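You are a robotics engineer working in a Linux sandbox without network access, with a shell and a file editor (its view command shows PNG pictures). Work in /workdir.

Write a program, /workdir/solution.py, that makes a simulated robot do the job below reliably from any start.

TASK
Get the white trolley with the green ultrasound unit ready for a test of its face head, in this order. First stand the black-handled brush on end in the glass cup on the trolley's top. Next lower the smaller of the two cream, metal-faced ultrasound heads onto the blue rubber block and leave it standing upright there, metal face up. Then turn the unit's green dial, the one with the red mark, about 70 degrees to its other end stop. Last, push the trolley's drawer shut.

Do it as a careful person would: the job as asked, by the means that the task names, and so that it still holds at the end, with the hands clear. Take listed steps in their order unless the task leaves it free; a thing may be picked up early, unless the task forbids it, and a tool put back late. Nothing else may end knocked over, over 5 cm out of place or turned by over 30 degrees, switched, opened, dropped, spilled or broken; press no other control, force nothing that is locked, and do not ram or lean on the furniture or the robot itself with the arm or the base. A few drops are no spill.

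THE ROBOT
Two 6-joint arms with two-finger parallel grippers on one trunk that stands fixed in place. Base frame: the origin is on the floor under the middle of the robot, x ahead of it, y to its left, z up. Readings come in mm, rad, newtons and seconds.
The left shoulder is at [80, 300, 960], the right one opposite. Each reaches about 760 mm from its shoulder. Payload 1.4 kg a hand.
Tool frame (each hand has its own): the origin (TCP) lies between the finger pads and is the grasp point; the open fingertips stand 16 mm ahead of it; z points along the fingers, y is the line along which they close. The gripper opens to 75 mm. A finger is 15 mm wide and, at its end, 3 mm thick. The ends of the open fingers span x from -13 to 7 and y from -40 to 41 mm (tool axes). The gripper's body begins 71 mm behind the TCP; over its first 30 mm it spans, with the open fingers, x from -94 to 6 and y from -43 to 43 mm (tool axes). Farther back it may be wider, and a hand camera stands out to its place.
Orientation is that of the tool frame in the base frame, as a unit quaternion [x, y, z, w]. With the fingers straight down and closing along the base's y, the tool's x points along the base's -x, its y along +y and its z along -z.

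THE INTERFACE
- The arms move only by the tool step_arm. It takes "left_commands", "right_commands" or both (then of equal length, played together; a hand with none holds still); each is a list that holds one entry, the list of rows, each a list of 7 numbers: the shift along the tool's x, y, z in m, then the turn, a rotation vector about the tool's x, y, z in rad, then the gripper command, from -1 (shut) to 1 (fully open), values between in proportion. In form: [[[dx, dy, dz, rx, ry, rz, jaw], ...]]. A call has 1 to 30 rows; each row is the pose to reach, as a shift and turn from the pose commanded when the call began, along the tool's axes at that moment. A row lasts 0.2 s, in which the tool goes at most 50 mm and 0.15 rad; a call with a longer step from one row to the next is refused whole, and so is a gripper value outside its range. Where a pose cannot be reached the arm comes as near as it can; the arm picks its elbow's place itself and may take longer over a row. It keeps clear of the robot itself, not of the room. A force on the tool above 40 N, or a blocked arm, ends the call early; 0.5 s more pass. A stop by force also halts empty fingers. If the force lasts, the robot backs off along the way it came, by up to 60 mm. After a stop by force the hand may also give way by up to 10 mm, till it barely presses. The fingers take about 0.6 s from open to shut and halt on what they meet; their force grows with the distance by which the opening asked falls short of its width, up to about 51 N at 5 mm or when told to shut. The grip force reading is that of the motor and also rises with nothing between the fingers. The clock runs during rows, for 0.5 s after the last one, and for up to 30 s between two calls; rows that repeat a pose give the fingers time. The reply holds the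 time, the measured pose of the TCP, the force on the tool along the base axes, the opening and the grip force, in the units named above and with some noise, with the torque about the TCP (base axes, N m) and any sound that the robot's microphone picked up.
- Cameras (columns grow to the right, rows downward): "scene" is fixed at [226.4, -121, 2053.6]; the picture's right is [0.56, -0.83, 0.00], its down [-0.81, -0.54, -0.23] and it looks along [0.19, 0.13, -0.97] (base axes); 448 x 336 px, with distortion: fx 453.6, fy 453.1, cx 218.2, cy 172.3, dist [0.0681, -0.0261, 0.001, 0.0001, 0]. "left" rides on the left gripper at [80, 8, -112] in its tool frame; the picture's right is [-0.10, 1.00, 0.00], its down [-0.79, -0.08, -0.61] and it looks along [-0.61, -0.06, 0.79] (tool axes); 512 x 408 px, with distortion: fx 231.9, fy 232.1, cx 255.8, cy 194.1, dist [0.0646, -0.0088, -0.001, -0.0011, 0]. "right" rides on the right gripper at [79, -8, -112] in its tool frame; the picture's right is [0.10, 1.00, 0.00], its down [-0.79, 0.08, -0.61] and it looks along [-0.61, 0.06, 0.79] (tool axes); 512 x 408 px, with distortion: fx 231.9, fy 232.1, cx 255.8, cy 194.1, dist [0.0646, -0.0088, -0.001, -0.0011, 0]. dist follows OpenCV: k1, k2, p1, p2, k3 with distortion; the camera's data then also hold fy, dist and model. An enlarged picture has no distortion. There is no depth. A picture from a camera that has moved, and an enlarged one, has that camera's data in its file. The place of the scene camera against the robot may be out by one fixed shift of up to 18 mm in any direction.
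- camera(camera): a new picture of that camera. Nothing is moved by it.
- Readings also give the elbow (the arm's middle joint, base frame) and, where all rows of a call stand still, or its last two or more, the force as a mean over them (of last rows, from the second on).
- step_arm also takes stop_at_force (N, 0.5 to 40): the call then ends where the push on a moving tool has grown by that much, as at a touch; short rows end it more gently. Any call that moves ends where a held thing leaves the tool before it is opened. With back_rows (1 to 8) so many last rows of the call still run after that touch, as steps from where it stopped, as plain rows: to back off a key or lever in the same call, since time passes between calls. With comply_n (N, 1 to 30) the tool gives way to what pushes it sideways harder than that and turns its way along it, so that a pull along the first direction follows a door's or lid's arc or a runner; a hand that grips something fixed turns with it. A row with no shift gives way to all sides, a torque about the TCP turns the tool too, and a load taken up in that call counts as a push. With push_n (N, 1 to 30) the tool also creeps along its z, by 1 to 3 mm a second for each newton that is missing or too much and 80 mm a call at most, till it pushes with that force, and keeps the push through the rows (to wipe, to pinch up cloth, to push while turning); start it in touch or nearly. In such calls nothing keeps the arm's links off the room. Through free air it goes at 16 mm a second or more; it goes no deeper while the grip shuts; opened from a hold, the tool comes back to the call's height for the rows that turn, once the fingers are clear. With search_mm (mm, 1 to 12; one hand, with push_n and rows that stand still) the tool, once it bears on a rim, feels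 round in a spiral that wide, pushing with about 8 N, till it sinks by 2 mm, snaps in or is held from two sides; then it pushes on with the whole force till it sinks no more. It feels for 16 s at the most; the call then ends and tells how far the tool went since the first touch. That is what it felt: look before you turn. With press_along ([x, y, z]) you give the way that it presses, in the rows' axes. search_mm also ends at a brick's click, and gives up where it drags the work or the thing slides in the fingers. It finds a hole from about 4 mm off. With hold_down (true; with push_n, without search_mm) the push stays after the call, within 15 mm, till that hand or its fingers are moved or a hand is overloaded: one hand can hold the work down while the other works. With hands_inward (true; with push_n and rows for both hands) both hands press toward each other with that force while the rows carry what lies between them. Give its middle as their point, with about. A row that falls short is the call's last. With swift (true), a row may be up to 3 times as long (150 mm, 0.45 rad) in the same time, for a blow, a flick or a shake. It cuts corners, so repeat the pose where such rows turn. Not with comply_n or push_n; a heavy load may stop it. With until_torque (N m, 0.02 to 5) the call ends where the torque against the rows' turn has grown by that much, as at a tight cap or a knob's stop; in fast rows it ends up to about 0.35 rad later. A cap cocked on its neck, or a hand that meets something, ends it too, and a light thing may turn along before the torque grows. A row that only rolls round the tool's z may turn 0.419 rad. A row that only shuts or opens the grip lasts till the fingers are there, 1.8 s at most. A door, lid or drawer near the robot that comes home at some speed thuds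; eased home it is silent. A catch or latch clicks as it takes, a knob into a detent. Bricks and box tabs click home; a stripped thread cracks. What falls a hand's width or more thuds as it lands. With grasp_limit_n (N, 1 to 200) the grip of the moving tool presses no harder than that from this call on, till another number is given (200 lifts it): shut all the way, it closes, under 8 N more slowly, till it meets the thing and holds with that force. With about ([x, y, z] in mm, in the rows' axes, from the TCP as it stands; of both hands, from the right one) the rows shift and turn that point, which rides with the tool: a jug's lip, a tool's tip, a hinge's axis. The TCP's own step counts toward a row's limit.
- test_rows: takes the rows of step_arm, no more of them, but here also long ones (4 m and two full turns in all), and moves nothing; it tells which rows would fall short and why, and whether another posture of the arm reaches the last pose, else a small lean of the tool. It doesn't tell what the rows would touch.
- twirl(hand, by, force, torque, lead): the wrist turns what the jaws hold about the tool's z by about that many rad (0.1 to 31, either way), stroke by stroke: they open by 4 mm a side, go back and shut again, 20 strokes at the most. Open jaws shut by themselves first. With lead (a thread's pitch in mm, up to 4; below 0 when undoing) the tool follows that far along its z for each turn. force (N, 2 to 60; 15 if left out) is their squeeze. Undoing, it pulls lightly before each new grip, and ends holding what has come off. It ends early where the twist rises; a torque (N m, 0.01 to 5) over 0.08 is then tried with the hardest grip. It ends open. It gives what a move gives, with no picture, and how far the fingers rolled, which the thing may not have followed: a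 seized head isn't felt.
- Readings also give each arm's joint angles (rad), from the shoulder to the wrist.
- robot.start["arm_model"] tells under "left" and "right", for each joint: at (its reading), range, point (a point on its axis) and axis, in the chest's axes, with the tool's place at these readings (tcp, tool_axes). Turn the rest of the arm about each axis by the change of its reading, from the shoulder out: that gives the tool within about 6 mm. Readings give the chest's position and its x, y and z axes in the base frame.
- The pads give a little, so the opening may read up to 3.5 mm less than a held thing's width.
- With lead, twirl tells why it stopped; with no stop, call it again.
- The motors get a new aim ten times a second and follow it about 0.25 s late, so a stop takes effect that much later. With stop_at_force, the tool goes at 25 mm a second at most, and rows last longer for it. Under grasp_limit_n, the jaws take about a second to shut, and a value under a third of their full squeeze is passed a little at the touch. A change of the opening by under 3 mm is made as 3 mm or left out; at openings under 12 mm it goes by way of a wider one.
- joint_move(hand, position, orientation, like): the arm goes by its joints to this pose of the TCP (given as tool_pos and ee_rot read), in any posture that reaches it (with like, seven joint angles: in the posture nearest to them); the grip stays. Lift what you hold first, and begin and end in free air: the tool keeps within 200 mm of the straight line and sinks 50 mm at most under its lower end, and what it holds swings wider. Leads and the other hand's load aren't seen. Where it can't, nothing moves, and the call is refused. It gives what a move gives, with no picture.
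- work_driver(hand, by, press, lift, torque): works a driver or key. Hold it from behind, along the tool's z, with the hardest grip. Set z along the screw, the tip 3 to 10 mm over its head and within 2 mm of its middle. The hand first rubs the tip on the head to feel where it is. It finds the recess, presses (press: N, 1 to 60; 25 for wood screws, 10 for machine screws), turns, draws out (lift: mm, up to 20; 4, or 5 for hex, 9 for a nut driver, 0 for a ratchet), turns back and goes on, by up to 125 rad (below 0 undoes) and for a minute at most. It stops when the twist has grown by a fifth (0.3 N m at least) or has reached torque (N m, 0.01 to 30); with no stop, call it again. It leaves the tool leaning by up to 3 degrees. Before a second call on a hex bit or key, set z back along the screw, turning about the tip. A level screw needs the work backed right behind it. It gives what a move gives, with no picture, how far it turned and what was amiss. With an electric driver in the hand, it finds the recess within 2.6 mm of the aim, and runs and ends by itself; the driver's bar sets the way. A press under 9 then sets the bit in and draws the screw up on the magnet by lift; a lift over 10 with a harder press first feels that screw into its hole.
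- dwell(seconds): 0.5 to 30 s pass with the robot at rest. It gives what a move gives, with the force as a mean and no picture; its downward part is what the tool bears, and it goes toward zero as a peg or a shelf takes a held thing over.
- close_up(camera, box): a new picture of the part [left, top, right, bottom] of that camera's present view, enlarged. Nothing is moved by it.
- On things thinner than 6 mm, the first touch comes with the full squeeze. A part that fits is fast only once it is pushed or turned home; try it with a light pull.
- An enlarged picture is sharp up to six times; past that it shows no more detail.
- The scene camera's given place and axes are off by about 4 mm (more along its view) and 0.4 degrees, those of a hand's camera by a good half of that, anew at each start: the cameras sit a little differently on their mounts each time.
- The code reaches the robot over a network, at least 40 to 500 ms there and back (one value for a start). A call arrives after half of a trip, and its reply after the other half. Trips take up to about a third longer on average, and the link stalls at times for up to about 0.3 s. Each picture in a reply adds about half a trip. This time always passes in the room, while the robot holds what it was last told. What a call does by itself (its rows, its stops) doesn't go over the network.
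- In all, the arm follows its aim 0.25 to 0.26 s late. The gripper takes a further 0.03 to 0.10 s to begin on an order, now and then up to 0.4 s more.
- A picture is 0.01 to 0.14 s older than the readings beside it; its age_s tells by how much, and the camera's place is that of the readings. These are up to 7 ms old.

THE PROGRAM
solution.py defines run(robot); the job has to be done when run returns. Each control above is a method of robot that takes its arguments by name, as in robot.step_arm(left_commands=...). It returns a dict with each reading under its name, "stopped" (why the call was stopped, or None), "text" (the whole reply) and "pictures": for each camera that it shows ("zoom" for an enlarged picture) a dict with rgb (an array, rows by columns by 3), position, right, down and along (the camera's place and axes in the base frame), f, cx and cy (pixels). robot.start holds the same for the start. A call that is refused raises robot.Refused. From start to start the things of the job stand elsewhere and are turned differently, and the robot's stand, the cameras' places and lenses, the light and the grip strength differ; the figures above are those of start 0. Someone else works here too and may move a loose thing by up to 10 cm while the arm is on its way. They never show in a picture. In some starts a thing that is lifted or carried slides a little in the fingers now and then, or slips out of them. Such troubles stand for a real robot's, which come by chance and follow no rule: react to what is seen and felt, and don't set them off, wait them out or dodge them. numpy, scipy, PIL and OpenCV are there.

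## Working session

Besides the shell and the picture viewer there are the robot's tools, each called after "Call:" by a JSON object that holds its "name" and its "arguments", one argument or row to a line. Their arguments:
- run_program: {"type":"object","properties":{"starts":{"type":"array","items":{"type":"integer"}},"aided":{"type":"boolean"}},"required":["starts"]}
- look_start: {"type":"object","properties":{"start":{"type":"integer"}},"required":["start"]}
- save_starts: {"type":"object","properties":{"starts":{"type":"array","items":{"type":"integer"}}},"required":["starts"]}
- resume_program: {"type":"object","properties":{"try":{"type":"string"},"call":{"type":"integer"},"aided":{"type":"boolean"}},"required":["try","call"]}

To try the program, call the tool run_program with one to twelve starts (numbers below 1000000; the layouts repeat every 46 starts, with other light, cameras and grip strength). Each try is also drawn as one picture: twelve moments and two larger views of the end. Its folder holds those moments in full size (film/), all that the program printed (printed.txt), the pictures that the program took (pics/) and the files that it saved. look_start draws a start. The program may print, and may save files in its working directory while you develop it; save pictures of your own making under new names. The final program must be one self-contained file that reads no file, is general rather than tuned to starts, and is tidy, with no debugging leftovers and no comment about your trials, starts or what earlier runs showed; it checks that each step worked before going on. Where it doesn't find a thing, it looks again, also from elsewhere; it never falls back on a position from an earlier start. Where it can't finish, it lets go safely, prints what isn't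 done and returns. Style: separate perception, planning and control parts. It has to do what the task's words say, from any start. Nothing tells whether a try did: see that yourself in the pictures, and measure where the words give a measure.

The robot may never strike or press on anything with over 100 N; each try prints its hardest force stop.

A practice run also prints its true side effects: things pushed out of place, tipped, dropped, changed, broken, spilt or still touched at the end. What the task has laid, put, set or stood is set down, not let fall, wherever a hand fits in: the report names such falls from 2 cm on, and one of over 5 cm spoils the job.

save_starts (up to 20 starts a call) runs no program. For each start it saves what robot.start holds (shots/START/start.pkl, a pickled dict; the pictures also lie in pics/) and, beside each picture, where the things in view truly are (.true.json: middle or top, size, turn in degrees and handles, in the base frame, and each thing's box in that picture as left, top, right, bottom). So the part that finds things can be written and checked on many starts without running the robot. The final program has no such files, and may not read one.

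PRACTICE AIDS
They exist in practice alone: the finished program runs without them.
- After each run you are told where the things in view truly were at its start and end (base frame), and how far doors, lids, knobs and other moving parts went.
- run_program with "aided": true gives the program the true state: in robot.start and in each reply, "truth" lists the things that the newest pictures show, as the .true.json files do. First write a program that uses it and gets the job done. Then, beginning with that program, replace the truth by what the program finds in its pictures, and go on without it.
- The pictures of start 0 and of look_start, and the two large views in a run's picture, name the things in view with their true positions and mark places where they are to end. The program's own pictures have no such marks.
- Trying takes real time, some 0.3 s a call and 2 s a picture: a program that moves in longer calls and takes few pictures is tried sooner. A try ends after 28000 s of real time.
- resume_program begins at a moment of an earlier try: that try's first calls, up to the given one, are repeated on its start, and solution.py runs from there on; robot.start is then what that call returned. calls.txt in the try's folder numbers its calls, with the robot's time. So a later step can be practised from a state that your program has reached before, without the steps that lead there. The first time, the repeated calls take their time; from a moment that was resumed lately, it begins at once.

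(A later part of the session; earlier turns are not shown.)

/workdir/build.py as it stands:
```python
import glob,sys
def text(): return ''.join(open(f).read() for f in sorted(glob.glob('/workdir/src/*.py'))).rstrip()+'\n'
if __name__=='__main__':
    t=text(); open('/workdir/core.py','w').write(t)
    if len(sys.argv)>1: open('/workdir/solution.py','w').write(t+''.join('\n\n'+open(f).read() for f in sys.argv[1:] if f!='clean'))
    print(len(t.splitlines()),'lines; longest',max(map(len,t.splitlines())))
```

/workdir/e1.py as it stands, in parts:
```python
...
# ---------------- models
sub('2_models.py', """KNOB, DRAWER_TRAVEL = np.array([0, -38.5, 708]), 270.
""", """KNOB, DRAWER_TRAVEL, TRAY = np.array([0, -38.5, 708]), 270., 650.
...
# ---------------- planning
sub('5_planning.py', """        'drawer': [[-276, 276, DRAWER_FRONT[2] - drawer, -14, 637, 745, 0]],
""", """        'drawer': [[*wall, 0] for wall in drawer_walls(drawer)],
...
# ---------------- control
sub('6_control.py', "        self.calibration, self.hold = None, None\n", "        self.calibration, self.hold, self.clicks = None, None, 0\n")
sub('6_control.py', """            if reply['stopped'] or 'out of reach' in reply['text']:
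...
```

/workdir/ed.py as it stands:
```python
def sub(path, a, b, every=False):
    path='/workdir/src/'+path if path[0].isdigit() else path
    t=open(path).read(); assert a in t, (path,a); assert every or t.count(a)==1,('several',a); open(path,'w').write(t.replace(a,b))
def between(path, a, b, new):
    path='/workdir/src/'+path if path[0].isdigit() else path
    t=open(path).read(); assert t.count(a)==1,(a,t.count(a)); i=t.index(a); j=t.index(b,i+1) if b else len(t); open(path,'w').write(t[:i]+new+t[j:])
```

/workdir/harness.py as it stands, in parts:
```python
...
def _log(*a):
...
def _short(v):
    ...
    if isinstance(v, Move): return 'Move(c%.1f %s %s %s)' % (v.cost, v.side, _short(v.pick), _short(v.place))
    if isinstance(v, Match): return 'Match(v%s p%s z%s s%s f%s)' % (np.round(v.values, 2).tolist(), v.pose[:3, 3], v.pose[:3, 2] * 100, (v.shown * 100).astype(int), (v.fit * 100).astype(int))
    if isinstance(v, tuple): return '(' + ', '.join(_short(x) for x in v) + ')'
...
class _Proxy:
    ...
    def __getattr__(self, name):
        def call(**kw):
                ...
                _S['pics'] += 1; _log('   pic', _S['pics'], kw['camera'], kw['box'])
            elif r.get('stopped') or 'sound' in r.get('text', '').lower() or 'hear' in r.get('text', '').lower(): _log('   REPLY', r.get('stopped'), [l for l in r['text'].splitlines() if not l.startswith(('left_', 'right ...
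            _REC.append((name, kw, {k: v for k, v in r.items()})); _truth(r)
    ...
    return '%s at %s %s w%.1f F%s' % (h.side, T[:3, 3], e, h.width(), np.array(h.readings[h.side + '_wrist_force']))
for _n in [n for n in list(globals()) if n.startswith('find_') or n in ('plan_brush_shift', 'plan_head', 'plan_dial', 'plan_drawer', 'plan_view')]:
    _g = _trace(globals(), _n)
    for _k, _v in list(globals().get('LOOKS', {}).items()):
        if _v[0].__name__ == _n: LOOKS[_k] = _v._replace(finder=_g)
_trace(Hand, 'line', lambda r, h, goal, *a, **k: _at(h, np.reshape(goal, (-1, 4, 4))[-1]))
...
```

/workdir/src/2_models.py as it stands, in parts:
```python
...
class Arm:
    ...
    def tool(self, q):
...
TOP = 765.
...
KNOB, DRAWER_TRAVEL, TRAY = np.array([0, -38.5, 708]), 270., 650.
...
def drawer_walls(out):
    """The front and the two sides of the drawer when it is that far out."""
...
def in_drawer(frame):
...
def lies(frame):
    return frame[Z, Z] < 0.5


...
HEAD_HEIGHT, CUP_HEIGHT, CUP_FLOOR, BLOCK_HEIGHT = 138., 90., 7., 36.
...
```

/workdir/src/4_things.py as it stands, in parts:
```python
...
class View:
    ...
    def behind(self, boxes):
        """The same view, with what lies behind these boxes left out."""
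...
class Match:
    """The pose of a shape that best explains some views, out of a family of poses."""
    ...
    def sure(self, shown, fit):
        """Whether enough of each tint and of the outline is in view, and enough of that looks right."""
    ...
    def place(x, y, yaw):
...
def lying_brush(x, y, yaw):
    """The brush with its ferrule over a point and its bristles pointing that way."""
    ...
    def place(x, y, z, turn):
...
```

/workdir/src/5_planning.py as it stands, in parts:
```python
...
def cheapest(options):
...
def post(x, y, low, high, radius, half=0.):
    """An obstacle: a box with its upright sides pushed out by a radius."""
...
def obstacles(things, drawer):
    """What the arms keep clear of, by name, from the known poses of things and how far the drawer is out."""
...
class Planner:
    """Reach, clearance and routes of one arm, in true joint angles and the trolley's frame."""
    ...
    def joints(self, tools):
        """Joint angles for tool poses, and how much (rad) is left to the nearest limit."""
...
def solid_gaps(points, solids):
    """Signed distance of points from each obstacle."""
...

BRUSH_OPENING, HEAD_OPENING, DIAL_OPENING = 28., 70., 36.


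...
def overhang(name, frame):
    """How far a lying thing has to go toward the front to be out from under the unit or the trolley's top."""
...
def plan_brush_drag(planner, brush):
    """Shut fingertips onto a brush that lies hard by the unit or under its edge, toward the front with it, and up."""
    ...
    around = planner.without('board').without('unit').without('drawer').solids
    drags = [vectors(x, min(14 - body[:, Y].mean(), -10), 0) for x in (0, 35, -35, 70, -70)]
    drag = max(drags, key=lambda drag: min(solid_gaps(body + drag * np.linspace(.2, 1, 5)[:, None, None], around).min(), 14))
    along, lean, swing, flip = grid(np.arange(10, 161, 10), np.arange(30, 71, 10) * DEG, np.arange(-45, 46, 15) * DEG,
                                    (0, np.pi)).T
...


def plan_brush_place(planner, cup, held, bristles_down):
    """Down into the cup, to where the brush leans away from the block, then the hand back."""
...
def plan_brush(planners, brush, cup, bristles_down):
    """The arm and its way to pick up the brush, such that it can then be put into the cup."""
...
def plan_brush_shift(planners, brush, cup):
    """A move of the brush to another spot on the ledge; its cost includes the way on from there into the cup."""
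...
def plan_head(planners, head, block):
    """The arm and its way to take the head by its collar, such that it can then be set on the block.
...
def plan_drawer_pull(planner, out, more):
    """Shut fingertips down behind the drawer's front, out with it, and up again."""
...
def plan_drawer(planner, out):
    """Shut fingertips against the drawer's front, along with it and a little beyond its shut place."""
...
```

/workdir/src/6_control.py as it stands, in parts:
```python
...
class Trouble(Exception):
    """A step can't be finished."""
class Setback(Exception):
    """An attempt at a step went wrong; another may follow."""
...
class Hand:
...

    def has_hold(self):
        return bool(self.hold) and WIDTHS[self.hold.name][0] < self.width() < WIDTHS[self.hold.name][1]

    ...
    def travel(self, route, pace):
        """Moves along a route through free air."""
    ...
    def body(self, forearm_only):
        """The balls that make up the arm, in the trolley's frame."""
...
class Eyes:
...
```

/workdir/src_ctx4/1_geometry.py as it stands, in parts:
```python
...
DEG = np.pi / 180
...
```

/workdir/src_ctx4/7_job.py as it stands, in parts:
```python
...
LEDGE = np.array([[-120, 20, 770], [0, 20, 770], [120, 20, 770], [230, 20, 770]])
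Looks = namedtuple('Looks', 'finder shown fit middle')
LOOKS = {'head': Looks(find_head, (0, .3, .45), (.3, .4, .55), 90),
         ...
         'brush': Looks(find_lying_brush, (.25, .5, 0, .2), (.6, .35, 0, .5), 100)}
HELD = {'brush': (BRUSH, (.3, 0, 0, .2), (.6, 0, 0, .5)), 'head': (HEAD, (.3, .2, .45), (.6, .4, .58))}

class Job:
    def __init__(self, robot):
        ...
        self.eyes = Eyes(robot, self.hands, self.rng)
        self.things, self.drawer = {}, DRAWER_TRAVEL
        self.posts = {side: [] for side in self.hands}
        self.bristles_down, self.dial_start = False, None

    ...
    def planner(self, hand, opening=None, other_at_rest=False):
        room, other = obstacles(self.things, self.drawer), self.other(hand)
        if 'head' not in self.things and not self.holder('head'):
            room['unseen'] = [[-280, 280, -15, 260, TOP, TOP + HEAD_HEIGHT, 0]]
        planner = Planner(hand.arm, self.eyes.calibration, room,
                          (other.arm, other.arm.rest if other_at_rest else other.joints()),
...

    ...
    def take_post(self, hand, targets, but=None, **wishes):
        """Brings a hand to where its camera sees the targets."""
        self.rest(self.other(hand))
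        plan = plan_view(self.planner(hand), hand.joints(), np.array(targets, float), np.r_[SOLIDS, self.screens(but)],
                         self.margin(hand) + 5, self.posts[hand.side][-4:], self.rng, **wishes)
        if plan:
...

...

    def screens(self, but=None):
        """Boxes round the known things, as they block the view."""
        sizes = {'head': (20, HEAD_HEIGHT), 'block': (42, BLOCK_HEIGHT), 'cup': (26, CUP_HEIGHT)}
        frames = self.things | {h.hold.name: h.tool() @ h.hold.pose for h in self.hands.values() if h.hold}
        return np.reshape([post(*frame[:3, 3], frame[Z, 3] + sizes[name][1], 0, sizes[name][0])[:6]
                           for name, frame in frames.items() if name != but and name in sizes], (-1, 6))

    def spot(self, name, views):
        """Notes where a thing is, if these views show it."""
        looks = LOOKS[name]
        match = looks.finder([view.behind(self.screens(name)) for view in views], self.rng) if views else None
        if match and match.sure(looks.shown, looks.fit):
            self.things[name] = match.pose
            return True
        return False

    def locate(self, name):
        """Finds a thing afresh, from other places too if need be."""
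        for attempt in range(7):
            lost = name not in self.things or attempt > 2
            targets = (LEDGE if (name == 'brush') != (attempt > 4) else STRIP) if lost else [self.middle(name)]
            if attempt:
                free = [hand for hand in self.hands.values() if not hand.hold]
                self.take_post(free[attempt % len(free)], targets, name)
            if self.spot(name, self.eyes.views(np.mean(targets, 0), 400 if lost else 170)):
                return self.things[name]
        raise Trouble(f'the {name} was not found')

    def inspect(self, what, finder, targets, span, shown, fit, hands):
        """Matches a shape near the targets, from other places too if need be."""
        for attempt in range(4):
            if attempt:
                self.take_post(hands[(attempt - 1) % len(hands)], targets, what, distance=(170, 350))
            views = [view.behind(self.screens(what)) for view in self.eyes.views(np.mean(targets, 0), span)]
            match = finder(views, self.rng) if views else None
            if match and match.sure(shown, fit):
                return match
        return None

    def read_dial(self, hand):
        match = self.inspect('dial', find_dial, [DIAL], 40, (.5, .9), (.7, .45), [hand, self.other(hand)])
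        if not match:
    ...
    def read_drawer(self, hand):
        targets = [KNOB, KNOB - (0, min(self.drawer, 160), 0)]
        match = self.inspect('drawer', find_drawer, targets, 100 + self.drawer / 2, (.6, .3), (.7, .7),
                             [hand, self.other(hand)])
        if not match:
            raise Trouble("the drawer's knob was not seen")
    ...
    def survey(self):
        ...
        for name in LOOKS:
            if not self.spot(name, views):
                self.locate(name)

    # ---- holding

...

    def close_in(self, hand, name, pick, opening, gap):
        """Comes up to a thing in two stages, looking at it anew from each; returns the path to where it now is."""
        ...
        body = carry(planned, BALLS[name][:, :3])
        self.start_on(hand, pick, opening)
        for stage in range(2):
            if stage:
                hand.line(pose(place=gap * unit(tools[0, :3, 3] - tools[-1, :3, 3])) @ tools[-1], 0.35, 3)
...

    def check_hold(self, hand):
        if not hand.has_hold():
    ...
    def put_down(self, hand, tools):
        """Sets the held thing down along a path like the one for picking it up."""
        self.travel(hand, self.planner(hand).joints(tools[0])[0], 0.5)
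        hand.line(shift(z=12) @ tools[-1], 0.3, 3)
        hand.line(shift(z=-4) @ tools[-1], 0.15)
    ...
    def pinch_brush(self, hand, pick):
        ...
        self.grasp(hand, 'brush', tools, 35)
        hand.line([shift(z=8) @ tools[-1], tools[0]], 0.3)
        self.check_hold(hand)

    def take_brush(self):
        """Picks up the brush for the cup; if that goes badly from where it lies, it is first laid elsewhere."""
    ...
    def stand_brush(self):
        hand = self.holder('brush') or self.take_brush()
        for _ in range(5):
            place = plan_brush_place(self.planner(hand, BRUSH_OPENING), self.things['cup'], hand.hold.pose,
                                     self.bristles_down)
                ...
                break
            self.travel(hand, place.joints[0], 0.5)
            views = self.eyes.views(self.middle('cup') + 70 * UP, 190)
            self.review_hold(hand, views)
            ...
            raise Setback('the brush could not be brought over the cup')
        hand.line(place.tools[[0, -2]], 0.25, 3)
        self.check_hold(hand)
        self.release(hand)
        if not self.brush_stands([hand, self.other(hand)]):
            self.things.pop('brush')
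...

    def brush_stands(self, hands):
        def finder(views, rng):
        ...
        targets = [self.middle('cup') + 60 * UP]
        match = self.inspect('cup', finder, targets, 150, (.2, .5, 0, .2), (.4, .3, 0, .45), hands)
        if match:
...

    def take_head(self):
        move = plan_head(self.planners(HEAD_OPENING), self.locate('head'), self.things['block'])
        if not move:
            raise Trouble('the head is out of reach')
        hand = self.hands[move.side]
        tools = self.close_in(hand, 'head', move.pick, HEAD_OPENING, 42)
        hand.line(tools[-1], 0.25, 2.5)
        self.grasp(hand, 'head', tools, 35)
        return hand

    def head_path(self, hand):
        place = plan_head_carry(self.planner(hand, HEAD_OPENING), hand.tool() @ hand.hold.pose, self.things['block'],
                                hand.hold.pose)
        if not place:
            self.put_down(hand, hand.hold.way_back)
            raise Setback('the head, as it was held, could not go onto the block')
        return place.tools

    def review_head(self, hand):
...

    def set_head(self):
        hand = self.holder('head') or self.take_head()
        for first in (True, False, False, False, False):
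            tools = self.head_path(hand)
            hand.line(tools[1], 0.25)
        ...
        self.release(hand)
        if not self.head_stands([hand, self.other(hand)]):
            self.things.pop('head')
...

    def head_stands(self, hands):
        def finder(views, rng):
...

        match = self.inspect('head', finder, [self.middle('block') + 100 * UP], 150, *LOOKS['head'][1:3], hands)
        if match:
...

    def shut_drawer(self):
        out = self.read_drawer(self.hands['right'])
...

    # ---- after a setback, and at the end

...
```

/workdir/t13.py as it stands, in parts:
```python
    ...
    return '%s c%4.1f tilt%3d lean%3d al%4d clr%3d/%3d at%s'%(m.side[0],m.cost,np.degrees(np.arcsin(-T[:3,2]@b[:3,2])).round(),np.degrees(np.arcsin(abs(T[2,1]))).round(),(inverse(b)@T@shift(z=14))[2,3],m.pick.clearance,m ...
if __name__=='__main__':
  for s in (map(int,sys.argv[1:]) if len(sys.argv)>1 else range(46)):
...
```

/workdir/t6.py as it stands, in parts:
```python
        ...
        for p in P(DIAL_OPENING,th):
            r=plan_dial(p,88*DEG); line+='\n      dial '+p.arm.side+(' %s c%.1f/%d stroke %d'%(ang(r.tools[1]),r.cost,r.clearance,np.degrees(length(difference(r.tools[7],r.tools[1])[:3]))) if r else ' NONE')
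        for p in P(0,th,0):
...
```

```bash
cd /workdir && cat > e2.py <<'E'
from ed import *
sub('2_models.py', "    return frame[Z, Z] < 0.5", "    return abs(frame[Z, Z]) < 0.5")
between('7_job.py', "Looks = namedtuple(", "HELD = {", '''Looks = namedtuple('Looks', 'finders shown fit middle')
LOOKS = {'head': Looks([find_head, find_fallen_head], (0, .3, .45), (.3, .4, .55), 90),
         'block': Looks([find_block], .55, .75, 30),
         'cup': Looks([find_cup], (.6, 0), (.6, 0), 60),
         'brush': Looks([find_lying_brush], (.25, .5, 0, .2), (.6, .35, 0, .5), 100)}
''')
sub('7_job.py', "        self.things, self.drawer = {}, DRAWER_TRAVEL\n", "        self.things, self.handled, self.drawer = {}, set(), None\n")
between('7_job.py', "        room, other = obstacles(", "        planner = Planner(hand.arm", '''        room, other = obstacles(self.things, self.drawer or 0), self.other(hand)
        if self.drawer is None:
            room['unseen'] = [[-280, 280, KNOB[Y] - DRAWER_TRAVEL, 0, 0, TOP - 20, 0]]
        if 'head' not in self.things and not self.holder('head'):
            room['lost'] = [[-280, 280, -15, 260, TOP, TOP + HEAD_HEIGHT, 0]]
''')
between('7_job.py', "    def screens(self", "    def inspect(self", '''    def screens(self, but=None):
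        """Boxes round the known things, as they block the view."""
        sizes = {'head': (20, HEAD_HEIGHT), 'block': (42, BLOCK_HEIGHT), 'cup': (26, CUP_HEIGHT)}
        frames = self.things | {h.hold.name: h.tool() @ h.hold.pose for h in self.hands.values() if h.hold}
        boxes = [post(*frame[:3, 3], frame[Z, 3] + sizes[name][1], 0, sizes[name][0])[:6]
                 for name, frame in frames.items() if name != but and name in sizes and not lies(frame)]
        return np.reshape(boxes + list(drawer_walls(self.drawer) if self.drawer and but != 'drawer' else []), (-1, 6))

    def spot(self, name, views, lost=False, lenience=1.):
        """Notes where a thing is, if these views show it. A glimpse only confirms the cup's or the block's place."""
        looks, known = LOOKS[name], self.things.get(name)
        finders = looks.finders if lost else [looks.finders[-1 if known is not None and lies(known) else 0]]
        views = [view.behind(self.screens(name)) for view in views]
        if not views:
            return False
        match = max((finder(views, self.rng) for finder in finders), key=lambda found: found.score)
        if match.sure(np.multiply(looks.shown, 1 if name in HELD else lenience), looks.fit):
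            self.things[name] = match.pose
            return True
        return (name not in HELD and known is not None and length((match.pose - known)[:3, 3]) < 10
                and match.sure(np.multiply(looks.shown, .4), looks.fit))

    def locate(self, name):
        """Finds a thing afresh: where it was, else all over the trolley, from other places too if need be."""
        areas = [LEDGE, STRIP] if name == 'brush' else [STRIP, LEDGE]
        if name in self.handled:
            areas.insert(1, grid((-170, 0, 170), [-15 - self.drawer / 2], [TRAY]))
        near = [[self.middle(name)]] * 3 if name in self.things else []
        free = [hand for hand in self.hands.values() if not hand.hold]
        for attempt, targets in enumerate(near + [area for area in areas for _ in free] * 2):
            lost = attempt >= len(near)
            if attempt:
                self.take_post(free[attempt % len(free)], targets, name)
            views = self.eyes.views(np.mean(targets, 0), 400 if lost else 170)
            if self.spot(name, views, lost and name in self.handled, 0.6 if attempt > 1 else 1):
                return self.things[name]
        if name not in self.handled:
            raise Trouble(f'the {name} was not found')
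        self.widen_drawer(f'the {name} was not found')
        return self.locate(name)

''')
sub('7_job.py', """        targets = [KNOB, KNOB - (0, min(self.drawer, 160), 0)]
        match = self.inspect('drawer', find_drawer, targets, 100 + self.drawer / 2, (.6, .3), (.7, .7),
                             [hand, self.other(hand)])
""", """        out = 160 if self.drawer is None else self.drawer
        match = self.inspect('drawer', find_drawer, [KNOB - (0, out * part, 0) for part in (0.5, 1)], 100 + out / 2,
                             (.6, .3), (.7, .7), [hand, self.other(hand)])
""")
sub('7_job.py', """            if not self.spot(name, views):
                self.locate(name)
""", """            if not self.spot(name, views):
                self.locate(name)
        self.read_drawer(self.hands['right'])
""")
sub('7_job.py', """        self.start_on(hand, pick, opening)
        for stage in range(2):""", """        self.start_on(hand, pick, opening)
        self.handled.add(name)
        for stage in range(2):""")
sub('7_job.py', """    def check_hold(self, hand):""", '''    def lift(self, hand):
        """Takes a thing that lay on its side out from under any edge, and up the way that the hand came."""
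        name, held, tools = hand.hold
        hand.line(shift(y=-overhang(name, tools[-1] @ held)) @ [shift(z=6) @ tools[-1], tools[0]], 0.3)
        self.check_hold(hand)

    def check_hold(self, hand):''')
sub('7_job.py', """        self.travel(hand, self.planner(hand).joints(tools[0])[0], 0.5)
""", """        self.rest(self.other(hand))
        self.travel(hand, self.planner(hand).joints(tools[0])[0], 0.5)
""")
sub('7_job.py', """        hand.line([shift(z=8) @ tools[-1], tools[0]], 0.3)
        self.check_hold(hand)
""", """        self.lift(hand)
""")
between('7_job.py', "    def take_brush(self):", "        for _ in range(5):\n            place = plan_brush_place", '''    def drag_brush(self):
        """Draws the brush away from the unit under shut fingertips."""
        for looked in (False, True):
            plan, hand = self.choose('brush', [plan_brush_drag(p, self.things['brush']) for p in self.planners(0)])
            self.start_on(hand, plan, 0)
            if not looked:
                self.locate('brush')
        hand.line(plan.tools[1], 0.25, 2)
        hand.line(shift(z=-10) @ plan.tools[2:4], 0.12)
        self.things['brush'] = plan.tools[3] @ inverse(plan.tools[2]) @ self.things['brush']
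        hand.line(plan.tools[4], 0.3)

    def take_brush(self):
        """Picks up the brush for the cup; if that goes badly from where it lies, it is first brought elsewhere."""
        for attempt in range(6):
            brush = self.locate('brush')
            scene = self.planners(BRUSH_OPENING), brush, self.things['cup']
            upright, upended, shifted = plan_brush(*scene, False), None, None
            if not upright or upright.cost > 6:
                upended, shifted = plan_brush(*scene, True), attempt < 4 and plan_brush_shift(*scene)
            move = cheapest([upright, upended, shifted])
            if not move and in_drawer(brush):
                self.widen_drawer('the brush is out of reach')
            elif not move or move.pick.cost > 12 and self.middle('brush')[Y] > 35 and attempt < 3:
                self.drag_brush()
            else:
                hand, self.bristles_down = self.hands[move.side], move is upended
                self.pinch_brush(hand, move.pick)
                if move is not shifted:
                    return hand
                self.put_down(hand, move.place.tools)
        raise Trouble('the brush could not be brought within reach')

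    def stand_brush(self):
        if self.is_lost('brush') and self.brush_stands(self.hands['left']):
            return
        hand = self.holder('brush') or self.take_brush()
''')
sub('7_job.py', """            self.travel(hand, place.joints[0], 0.5)
            views = self.eyes""", """            self.rest(self.other(hand))
            self.travel(hand, place.joints[0], 0.5)
            views = self.eyes""")
sub('7_job.py', """            place = plan_brush_place(self.planner(hand, BRUSH_OPENING), self""", """            place = plan_brush_place(self.planner(hand, BRUSH_OPENING, True), self""")
sub('7_job.py', """        hand.line(place.tools[[0, -2]], 0.25, 3)
""", """        self.rest(self.other(hand))
        hand.line(place.tools[[0, -2]], 0.25, 3)
""")
sub('7_job.py', "self.brush_stands([hand, self.other(hand)])", "self.brush_stands(hand)")
sub('7_job.py', "def brush_stands(self, hands):", "def brush_stands(self, hand):")
sub('7_job.py', "(.4, .3, 0, .45), hands)", "(.4, .3, 0, .45), hand)")
sub('7_job.py', "self.head_stands([hand, self.other(hand)])", "self.head_stands(hand)")
sub('7_job.py', "def head_stands(self, hands):", "def head_stands(self, hand):")
sub('7_job.py', "*LOOKS['head'][1:3], hands)", "*LOOKS['head'][1:3], hand)")
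sub('7_job.py', "(.7, .45), [hand, self.other(hand)])", "(.7, .45), hand)")
sub('7_job.py', "(.7, .7), [hand, self.other(hand)])", "(.7, .7), hand)")
sub('7_job.py', "span, shown, fit, hands):", "span, shown, fit, hand):")
sub('7_job.py', "self.take_post(hands[(attempt - 1) % len(hands)], targets", "self.take_post(hand if attempt % 2 else self.other(hand), targets")
sub('7_job.py', """    def close_in(self""", """    def is_lost(self, name):
        return name not in self.things and not self.holder(name)

    def close_in(self""")
sub('7_job.py', "        if 'head' not in self.things and not self.holder('head'):", "        if self.is_lost('head'):")
between('7_job.py', "    def take_head(self):", "    def head_path", '''    def take_head(self):
        head = self.locate('head')
        move = plan_head(self.planners(HEAD_OPENING), head, self.things['block'])
        if not move and in_drawer(head):
            self.widen_drawer('the head is out of reach')
            return self.take_head()
        if not move:
            raise Trouble('the head is out of reach')
        hand = self.hands[move.side]
        tools = self.close_in(hand, 'head', move.pick, HEAD_OPENING, 42)
        hand.line(tools[-1], 0.25, 2.5)
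        self.grasp(hand, 'head', tools, 35)
        if lies(head):
            self.lift(hand)
            self.travel(hand, move.place.joints[0], 0.4)
        return hand

''')
sub('7_job.py', """    def set_head(self):
""", """    def set_head(self):
        if self.is_lost('head') and self.head_stands(self.hands['left']):
            return
""")
between('7_job.py', "    def shut_drawer(self):", "    # ---- after a setback", '''    def widen_drawer(self, trouble):
        """Pulls the drawer further out, to get at what has fallen into it; if it is out already, that is trouble."""
        more = min(WIDE_OPEN - self.drawer, 55)
        if more < 20:
            raise Trouble(trouble)
        plan, hand = self.choose('drawer', [plan_drawer_pull(p, self.drawer, more) for p in self.planners(0)])
        self.start_on(hand, plan, 0)
        hand.line(plan.tools[2], 0.25, 3)
        for extra in (4, 20, 40):
            hand.line(shift(y=-extra) @ plan.tools[3], 0.2)
            if hand.tool()[Y, 3] < plan.tools[3][Y, 3] + 10:
                break
        hand.line(shift(y=hand.tool()[Y, 3] + 20 - plan.tools[4][Y, 3]) @ plan.tools[4:], 0.25)
        before, self.drawer = self.drawer, self.drawer + more
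        moved = shift(y=before - self.read_drawer(hand))
        self.things.update({name: moved @ frame for name, frame in self.things.items() if in_drawer(frame)})
        if self.drawer < before + 10:
            raise Setback('the drawer did not come out')

    def shut_drawer(self):
        out = self.read_drawer(self.hands['right'])
        self.drawer = 0.
        planners, self.drawer = self.planners(0), out
        plan, hand = self.choose('drawer', [plan_drawer(planner, out) for planner in planners])
        self.start_on(hand, plan, 0)
        clicks = hand.clicks
        for beyond in (6, 16, 28, 42, 58):
            hand.line(shift(y=beyond) @ plan.tools[-1], 0.25)
            if hand.clicks > clicks or hand.force() > 30:
                break
        hand.line(shift(y=-50) @ plan.tools[-1], 0.3)
        self.drawer = 0.
        if self.read_drawer(hand) > (8 if hand.clicks > clicks else 4.5):
            raise Setback('the drawer is not shut')

''')
sub('6_control.py', "    def has_hold(self):", """    def force(self):
        return length(self.readings[self.side + '_wrist_force'])

    def has_hold(self):""")
sub('5_planning.py', "BRUSH_OPENING, HEAD_OPENING, DIAL_OPENING = 28., 70., 36.\n", "BRUSH_OPENING, HEAD_OPENING, DIAL_OPENING, WIDE_OPEN = 28., 70., 36., 205.\n")
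sub('harness.py', """        if _v[0].__name__ == _n: LOOKS[_k] = _v._replace(finder=_g)""", """        _v.finders[:] = [_g if _f.__name__ == _n else _f for _f in _v.finders]""")
sub('harness.py', "'plan_drawer', 'plan_view')", "'plan_drawer', 'plan_view', 'plan_drawer_pull', 'plan_brush_drag', 'plan_brush')")
sub('harness.py', "            elif r.get('stopped') or 'sound' in r.get('text', '').lower() or 'hear' in r.get('text', '').lower(): _log('   REPLY', r.get('stopped'), [l for l in r['text'].splitlines() if not l.startswith(('left_', 'right_', 'time'))])", "            elif r.get('stopped') or r.get('heard') or 'out of reach' in r.get('text', ''): _log('   REPLY', r.get('stopped'), r.get('heard'), [l for l in r['text'].splitlines() if 'out of reach' in l])")
sub('harness.py', "'Match(v%s p%s z%s s%s f%s)' % (np.round(v.values, 2).tolist(), v.pose[:3, 3], v.pose[:3, 2] * 100, (v.shown * 100).astype(int), (v.fit * 100).astype(int))", "'Match(v%s z%.0f s%s f%s e%.0f)' % (np.round(v.values, 2).tolist(), v.pose[2, 3], (v.shown * 100).astype(int), (v.fit * 100).astype(int), v.score)")
E
python e2.py && python build.py && awk 'length>120{print FILENAME": "FNR}' src/*.py; cat > t14.py <<'E'
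# brush near / under the unit, and in the drawer
from t10 import *
from t13 import d
def C(x,y,yaw): return lying_brush(x+40.5*np.cos(yaw),y+40.5*np.sin(yaw),yaw)
def full(ps,b,cup):
    m=plan_brush(ps,b,cup,False); tag='up'
    if not m or m.cost>6:
        o=[m,plan_brush(ps,b,cup,True),plan_brush_shift(ps,b,cup)]; m=cheapest(o); tag=['up','bd','sh'][[x is m for x in o].index(True)]
    return m,tag
if __name__=='__main__':
  mode=sys.argv[1]
  for s in map(int,sys.argv[2:]):
    th,P=setup(s)
    if mode=='unit':
      for x,y,yaw in [(0,40,0),(0,46,180),(0,52,0),(0,60,180),(-2,70,191),(150,45,0),(150,60,180),(-60,55,0),(60,45,30)]:
        th['brush']=b=C(x,y,yaw*DEG); t0=time.time(); m,tag=full(P(28,th),b,th['cup'])
        dr=cheapest([plan_brush_drag(p,b) for p in P(0,th)])
        print(s,(x,y,yaw),'%s pick%.1f'%(tag,m.pick.cost) if m else 'NONE','over%.0f'%overhang('brush',b),'| drag', dr and 'c%.1f clr%d %s tip%s'%(dr.cost,dr.clearance,ang(dr.tools[2]),(dr.tools[2]@shift(z=16))[:3,3]),'%.0fs'%(time.time()-t0),flush=True)
    if mode=='drawer':
      line='%d pull '%s
      for out in (100,155):
        pl=cheapest([plan_drawer_pull(p,out,55) for p in P(0,th,out)]); line+=' %s'%(pl and 'c%.1f/%d'%(pl.cost,pl.clearance))
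      line+=' push '
      for out in (100,155,210,225):
        pl=cheapest([plan_drawer(p,out) for p in P(0,th,0)]); line+=' %s'%(pl and 'c%.1f/%d'%(pl.cost,pl.clearance))
      print(line,flush=True)
    if mode=='in':
      for x,y,yaw in [(-13,-73,0),(100,-50,180),(-100,-90,190),(150,-35,10),(0,-50,35)]:
        line='%d %s'%(s,(x,y,yaw))
        for out in (100,155,205):
          th['brush']=b=C(x,y-out+100,yaw*DEG); m,tag=full(P(28,th,out),b,th['cup'])
          line+=' | %d %s'%(out,'%s %s c%.1f clr%d over%d'%(tag,m.side[0],m.cost,m.pick.clearance,overhang('brush',b)) if m else 'NONE')
          if m: break
        print(line,flush=True)
E
python t14.py unit 7 16 & python t14.py drawer $(seq 0 45) > drawer.txt; wait; awk '{print}' drawer.txt | grep None
```

```text
1951 lines; longest 125
src/5_planning.py: 254
7 (0, 40, 0) up pick6.0 over0 | drag c0.0 clr32 az  90 dn 40 tip[  2.  46. 777.] 5s
7 (0, 46, 180) up pick13.6 over0 | drag c0.0 clr32 az  90 dn 40 tip[ -4.  52. 777.] 5s
7 (0, 52, 0) NONE over3 | drag c0.0 clr30 az  90 dn 40 tip[  2.  58. 777.] 4s
7 (0, 60, 180) NONE over11 | drag c0.2 clr23 az  90 dn 30 tip[ -2.  66. 777.] 5s
7 (-2, 70, 191) NONE over37 | drag c0.9 clr23 az  90 dn 30 tip[-55.  66. 777.] 4s
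7 (150, 45, 0) up pick13.1 over0 | drag c0.0 clr24 az  90 dn 40 tip[152.  51. 777.] 5s
7 (150, 60, 180) NONE over11 | drag c0.2 clr23 az  90 dn 30 tip[146.  66. 777.] 4s
7 (-60, 55, 0) NONE over6 | drag c0.0 clr21 az  90 dn 40 tip[-58.  61. 777.] 5s
7 (60, 45, 30) sh pick3.1 over37 | drag c0.0 clr31 az  90 dn 40 tip[ 61.  52. 777.] 5s
16 (0, 40, 0) bd pick13.5 over0 | drag c1.0 clr14 az  60 dn 40 tip[  2.  46. 777.] 1s
16 (0, 46, 180) up pick13.6 over0 | drag c1.0 clr18 az  60 dn 40 tip[  7.  52. 777.] 1s
16 (0, 52, 0) NONE over3 | drag c1.0 clr22 az  60 dn 40 tip[ 12.  58. 777.] 1s
16 (0, 60, 180) NONE over11 | drag c1.2 clr14 az  60 dn 30 tip[  7.  66. 777.] 1s
16 (-2, 70, 191) NONE over37 | drag c2.7 clr10 az  75 dn 19 tip[-45.  68. 777.] 1s
16 (150, 45, 0) bd pick14.3 over0 | drag c4.6 clr8 az  45 dn 19 tip[102.  52. 777.] 1s
16 (150, 60, 180) NONE over11 | drag None 1s
16 (-60, 55, 0) NONE over6 | drag c1.1 clr11 az  75 dn 19 tip[-58.  61. 777.] 1s
16 (60, 45, 30) bd pick2.6 over37 | drag c2.1 clr14 az  60 dn 19 tip[ 27.  33. 777.] 1s
```

```bash
cd /workdir && python - <<'E'
from ed import *
sub('5_planning.py', """    drags = [vectors(x, min(14 - body[:, Y].mean(), -10), 0) for x in (0, 35, -35, 70, -70)]
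    drag = max(drags, key=lambda drag: min(solid_gaps(body + drag * np.linspace(.2, 1, 5)[:, None, None], around).min(), 14))
""", """    drags = vectors((0, 35, -35, 70, -70), min(14 - body[:, Y].mean(), -10), 0)
    swept = body[:, None, None] + drags * np.linspace(.2, 1, 5)[:, None, None]
    drag = drags[np.minimum(solid_gaps(swept, around).min((0, 1, 3)), 14).argmax()]
""")
E
python build.py; head -5 drawer.txt; sort -k4 drawer.txt | tail -3; (python t14.py in 42 2 > a.txt &  python t14.py in 16 31 > b.txt; wait; cat a.txt b.txt); python build.py harness.py
```

```text
1952 lines; longest 120
0 pull  c1.0/16 c0.6/18 push  c0.5/24 c0.5/24 c0.9/43 c0.9/35
1 pull  c1.0/16 c0.6/18 push  c0.5/24 c0.5/24 c0.9/43 c0.9/35
2 pull  c1.1/17 c0.6/18 push  c0.4/24 c0.4/24 c0.7/30 c0.9/21
3 pull  c1.1/17 c0.6/18 push  c0.4/24 c0.4/24 c0.7/30 c0.9/21
4 pull  c1.0/16 c0.6/18 push  c0.5/24 c0.5/24 c0.9/43 c0.9/35
16 pull  c1.0/16 c0.9/20 push  c1.8/19 c1.9/24 c2.3/39 c2.3/39
19 pull  c1.8/15 c1.2/17 push  c1.4/32 c1.4/30 c1.4/30 c1.4/30
24 pull  c1.5/18 c1.2/17 push  c1.4/32 c1.4/30 c1.4/30 c1.4/30
42 (-13, -73, 0) | 100 NONE | 155 sh r c9.8 clr9 over0
42 (100, -50, 180) | 100 NONE | 155 sh r c6.2 clr22 over0
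42 (-100, -90, 190) | 100 NONE | 155 sh l c15.4 clr5 over0
42 (150, -35, 10) | 100 NONE | 155 sh r c8.4 clr23 over0
42 (0, -50, 35) | 100 NONE | 155 NONE | 205 NONE
2 (-13, -73, 0) | 100 NONE | 155 sh r c6.1 clr9 over0
2 (100, -50, 180) | 100 NONE | 155 sh r c4.9 clr22 over0
2 (-100, -90, 190) | 100 NONE | 155 sh r c11.6 clr4 over0
2 (150, -35, 10) | 100 NONE | 155 sh r c4.9 clr23 over0
2 (0, -50, 35) | 100 NONE | 155 NONE | 205 NONE
16 (-13, -73, 0) | 100 NONE | 155 bd l c9.1 clr15 over0
16 (100, -50, 180) | 100 NONE | 155 sh l c10.2 clr4 over0
16 (-100, -90, 190) | 100 NONE | 155 sh l c13.4 clr5 over0
16 (150, -35, 10) | 100 NONE | 155 NONE | 205 NONE
16 (0, -50, 35) | 100 NONE | 155 NONE | 205 NONE
31 (-13, -73, 0) | 100 NONE | 155 sh r c9.7 clr14 over0
31 (100, -50, 180) | 100 NONE | 155 sh r c6.4 clr13 over0
31 (-100, -90, 190) | 100 NONE | 155 sh r c12.4 clr5 over0
31 (150, -35, 10) | 100 NONE | 155 sh r c9.1 clr15 over0
31 (0, -50, 35) | 100 NONE | 155 NONE | 205 NONE
1952 lines; longest 120
```

Call:
{"name": "run_program", "arguments": {
  "starts": [7,42,16],
  "aided": true
}}

```text
start 7: the program ran to its end; ended at 247 s after 114 calls; force stops 0; side effects: none; picture: runs/014_start7/film.png
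truly, at the start (base frame, mm): mask brush middle [525.0, -72.0, 770.0], turned 148.0 degrees; stick cup middle [477.0, 251.0, 810.0], turned -135.0 degrees; face ultrasound head middle [378.0, 81.0, 834.0], turned -135.0 degrees; test block middle [410.0, 170.0, 783.0], turned -135.0 degrees; ultrasound unit head dial middle [660.0, -146.0, 853.0], turned to 0.0 degrees (shut 0.0, open 70.0); white trolley drawer middle [505.0, -61.0, 671.0], slid to 100.0 (shut 0.0, open 270.0); lip wands box middle [548.0, 315.0, 796.0], turned -45.0 degrees; ultrasound unit power button middle [479.0, 48.0, 857.0], slid to -0.0 (shut 0.0, open 2.0); eye shield middle [426.0, 103.0, 654.0], turned -49.0 degrees; ultrasound unit start button middle [578.0, -51.0, 857.0], slid to -0.0 (shut 0.0, open 2.0); body ultrasound head middle [598.0, 194.0, 1106.0], turned -135.0 degrees; gel pad sachet middle [556.0, -120.0, 651.0], turned -42.0 degrees; eye shield middle [379.0, 53.0, 654.0], turned -41.0 degrees; gel pad sachet middle [624.0, -188.0, 651.0], turned -42.0 degrees; gel pad sachet middle [489.0, -53.0, 651.0], turned -46.0 degrees; ultrasound unit middle [672.0, 42.0, 979.0], turned -45.0 degrees
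truly, at the end (base frame, mm): mask brush middle [496.0, 259.0, 850.0], turned 11.0 degrees; stick cup middle [478.0, 251.0, 810.0], turned -135.0 degrees; face ultrasound head middle [408.0, 177.0, 870.0], turned -151.0 degrees; test block middle [410.0, 170.0, 783.0], turned -135.0 degrees; ultrasound unit head dial middle [660.0, -146.0, 853.0], turned to 70.0 degrees (shut 0.0, open 70.0); white trolley drawer middle [576.0, 10.0, 671.0], slid to -0.0 (shut 0.0, open 270.0); lip wands box middle [548.0, 315.0, 796.0], turned -45.0 degrees; body ultrasound head middle [598.0, 194.0, 1106.0], turned -135.0 degrees
truly, parts that move: ultrasound unit head dial turns from 0 (shut) to 70 (open) degrees: 0 at the start, 0 to 70 on the way, 70 at the end; white trolley drawer slides from 0 (shut) to 270 (open) mm: 100 at the start, -0 to 100 on the way, -0 at the end; ultrasound unit power button slides from 0 (shut) to 2 (open) mm: -0 at the start, -0 to -0 on the way, -0 at the end; ultrasound unit start button slides from 0 (shut) to 2 (open) mm: -0 at the start, -0 to -0 on the way, -0 at the end
The job is done.
calls 114 pics 53 425s

start 42: the program ran to its end; ended at 271 s after 132 calls; force stops 0; side effects: none; picture: runs/014_start42/film.png
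truly, at the start (base frame, mm): mask brush middle [502.0, -33.0, 770.0], turned 138.0 degrees; stick cup middle [489.0, 250.0, 810.0], turned 42.0 degrees; face ultrasound head middle [349.0, 103.0, 834.0], turned 44.0 degrees; test block middle [410.0, 170.0, 783.0], turned -135.0 degrees; ultrasound unit head dial middle [660.0, -146.0, 853.0], turned to 0.0 degrees (shut 0.0, open 70.0); white trolley drawer middle [505.0, -61.0, 671.0], slid to 100.0 (shut 0.0, open 270.0); lip wands box middle [548.0, 315.0, 796.0], turned -45.0 degrees; ultrasound unit power button middle [479.0, 48.0, 857.0], slid to -0.0 (shut 0.0, open 2.0); eye shield middle [426.0, 103.0, 654.0], turned -49.0 degrees; ultrasound unit start button middle [578.0, -51.0, 857.0], slid to -0.0 (shut 0.0, open 2.0); body ultrasound head middle [598.0, 194.0, 1106.0], turned -135.0 degrees; gel pad sachet middle [556.0, -120.0, 651.0], turned -42.0 degrees; eye shield middle [379.0, 53.0, 654.0], turned -41.0 degrees; gel pad sachet middle [624.0, -188.0, 651.0], turned -42.0 degrees; gel pad sachet middle [489.0, -53.0, 651.0], turned -46.0 degrees; ultrasound unit middle [672.0, 42.0, 979.0], turned -45.0 degrees
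truly, at the end (base frame, mm): mask brush middle [472.0, 266.0, 856.0], turned 127.0 degrees; stick cup middle [489.0, 250.0, 810.0], turned 42.0 degrees; face ultrasound head middle [413.0, 166.0, 870.0], turned 44.0 degrees; test block middle [410.0, 170.0, 783.0], turned -135.0 degrees; ultrasound unit head dial middle [660.0, -146.0, 853.0], turned to 70.0 degrees (shut 0.0, open 70.0); white trolley drawer middle [576.0, 10.0, 671.0], slid to -0.0 (shut 0.0, open 270.0); lip wands box middle [548.0, 315.0, 796.0], turned -45.0 degrees; body ultrasound head middle [598.0, 194.0, 1106.0], turned -135.0 degrees
truly, parts that move: ultrasound unit head dial turns from 0 (shut) to 70 (open) degrees: 0 at the start, 0 to 70 on the way, 70 at the end; white trolley drawer slides from 0 (shut) to 270 (open) mm: 100 at the start, -0 to 100 on the way, -0 at the end; ultrasound unit power button slides from 0 (shut) to 2 (open) mm: -0 at the start, -0 to -0 on the way, -0 at the end; ultrasound unit start button slides from 0 (shut) to 2 (open) mm: -0 at the start, -0 to -0 on the way, -0 at the end
The job is done.
calls 132 pics 68 484s

start 16: the program ran to its end; ended at 357 s after 163 calls; force stops 0; side effects: none; picture: runs/014_start16/film.png
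truly, at the start (base frame, mm): mask brush middle [647.0, 325.0, 770.0], turned 0.0 degrees; stick cup middle [351.0, 517.0, 810.0], turned 151.0 degrees; face ultrasound head middle [410.0, 325.0, 834.0], turned -90.0 degrees; test block middle [370.0, 410.0, 783.0], turned -90.0 degrees; ultrasound unit head dial middle [770.0, 364.0, 853.0], turned to 0.0 degrees (shut 0.0, open 70.0); white trolley drawer middle [600.0, 314.0, 671.0], slid to 100.0 (shut 0.0, open 270.0); ultrasound unit power button middle [505.0, 373.0, 857.0], slid to -0.0 (shut 0.0, open 2.0); eye shield middle [431.0, 306.0, 654.0], turned 4.0 degrees; eye shield middle [429.0, 374.0, 654.0], turned -4.0 degrees; lip wands box middle [365.0, 610.0, 796.0], turned 0.0 degrees; ultrasound unit start button middle [645.0, 373.0, 857.0], slid to -0.0 (shut 0.0, open 2.0); gel pad sachet middle [584.0, 309.0, 651.0], turned -1.0 degrees; body ultrasound head middle [485.0, 560.0, 1106.0], turned -90.0 degrees; ultrasound unit middle [645.0, 505.0, 979.0], turned 0.0 degrees; skin prep bottle middle [355.0, 425.0, 481.0], turned -42.0 degrees; gel pad sachet middle [679.0, 308.0, 651.0], turned 3.0 degrees
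truly, at the end (base frame, mm): mask brush middle [336.0, 527.0, 848.0], turned -33.0 degrees; stick cup middle [351.0, 518.0, 810.0], turned 151.0 degrees; face ultrasound head middle [374.0, 443.0, 870.0], turned -110.0 degrees; test block middle [370.0, 438.0, 783.0], turned -89.0 degrees; ultrasound unit head dial middle [770.0, 364.0, 853.0], turned to 69.6 degrees (shut 0.0, open 70.0); white trolley drawer middle [600.0, 414.0, 671.0], slid to -0.0 (shut 0.0, open 270.0); body ultrasound head middle [485.0, 560.0, 1106.0], turned -90.0 degrees; ultrasound unit power button middle [505.0, 373.0, 857.0], slid to -0.0 (shut 0.0, open 2.0); lip wands box middle [365.0, 610.0, 796.0], turned 0.0 degrees; ultrasound unit middle [645.0, 505.0, 979.0], turned 0.0 degrees; ultrasound unit start button middle [645.0, 373.0, 857.0], slid to -0.0 (shut 0.0, open 2.0); eye shield middle [431.0, 417.0, 654.0], turned 3.0 degrees
truly, parts that move: ultrasound unit head dial turns from 0 (shut) to 70 (open) degrees: 0 at the start, 0 to 70 on the way, 69.6 at the end; white trolley drawer slides from 0 (shut) to 270 (open) mm: 100 at the start, -0 to 100 on the way, -0 at the end; ultrasound unit power button slides from 0 (shut) to 2 (open) mm: -0 at the start, -0 to -0 on the way, -0 at the end; ultrasound unit start button slides from 0 (shut) to 2 (open) mm: -0 at the start, -0 to -0 on the way, -0 at the end
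The job is done.
calls 163 pics 80 618s
```

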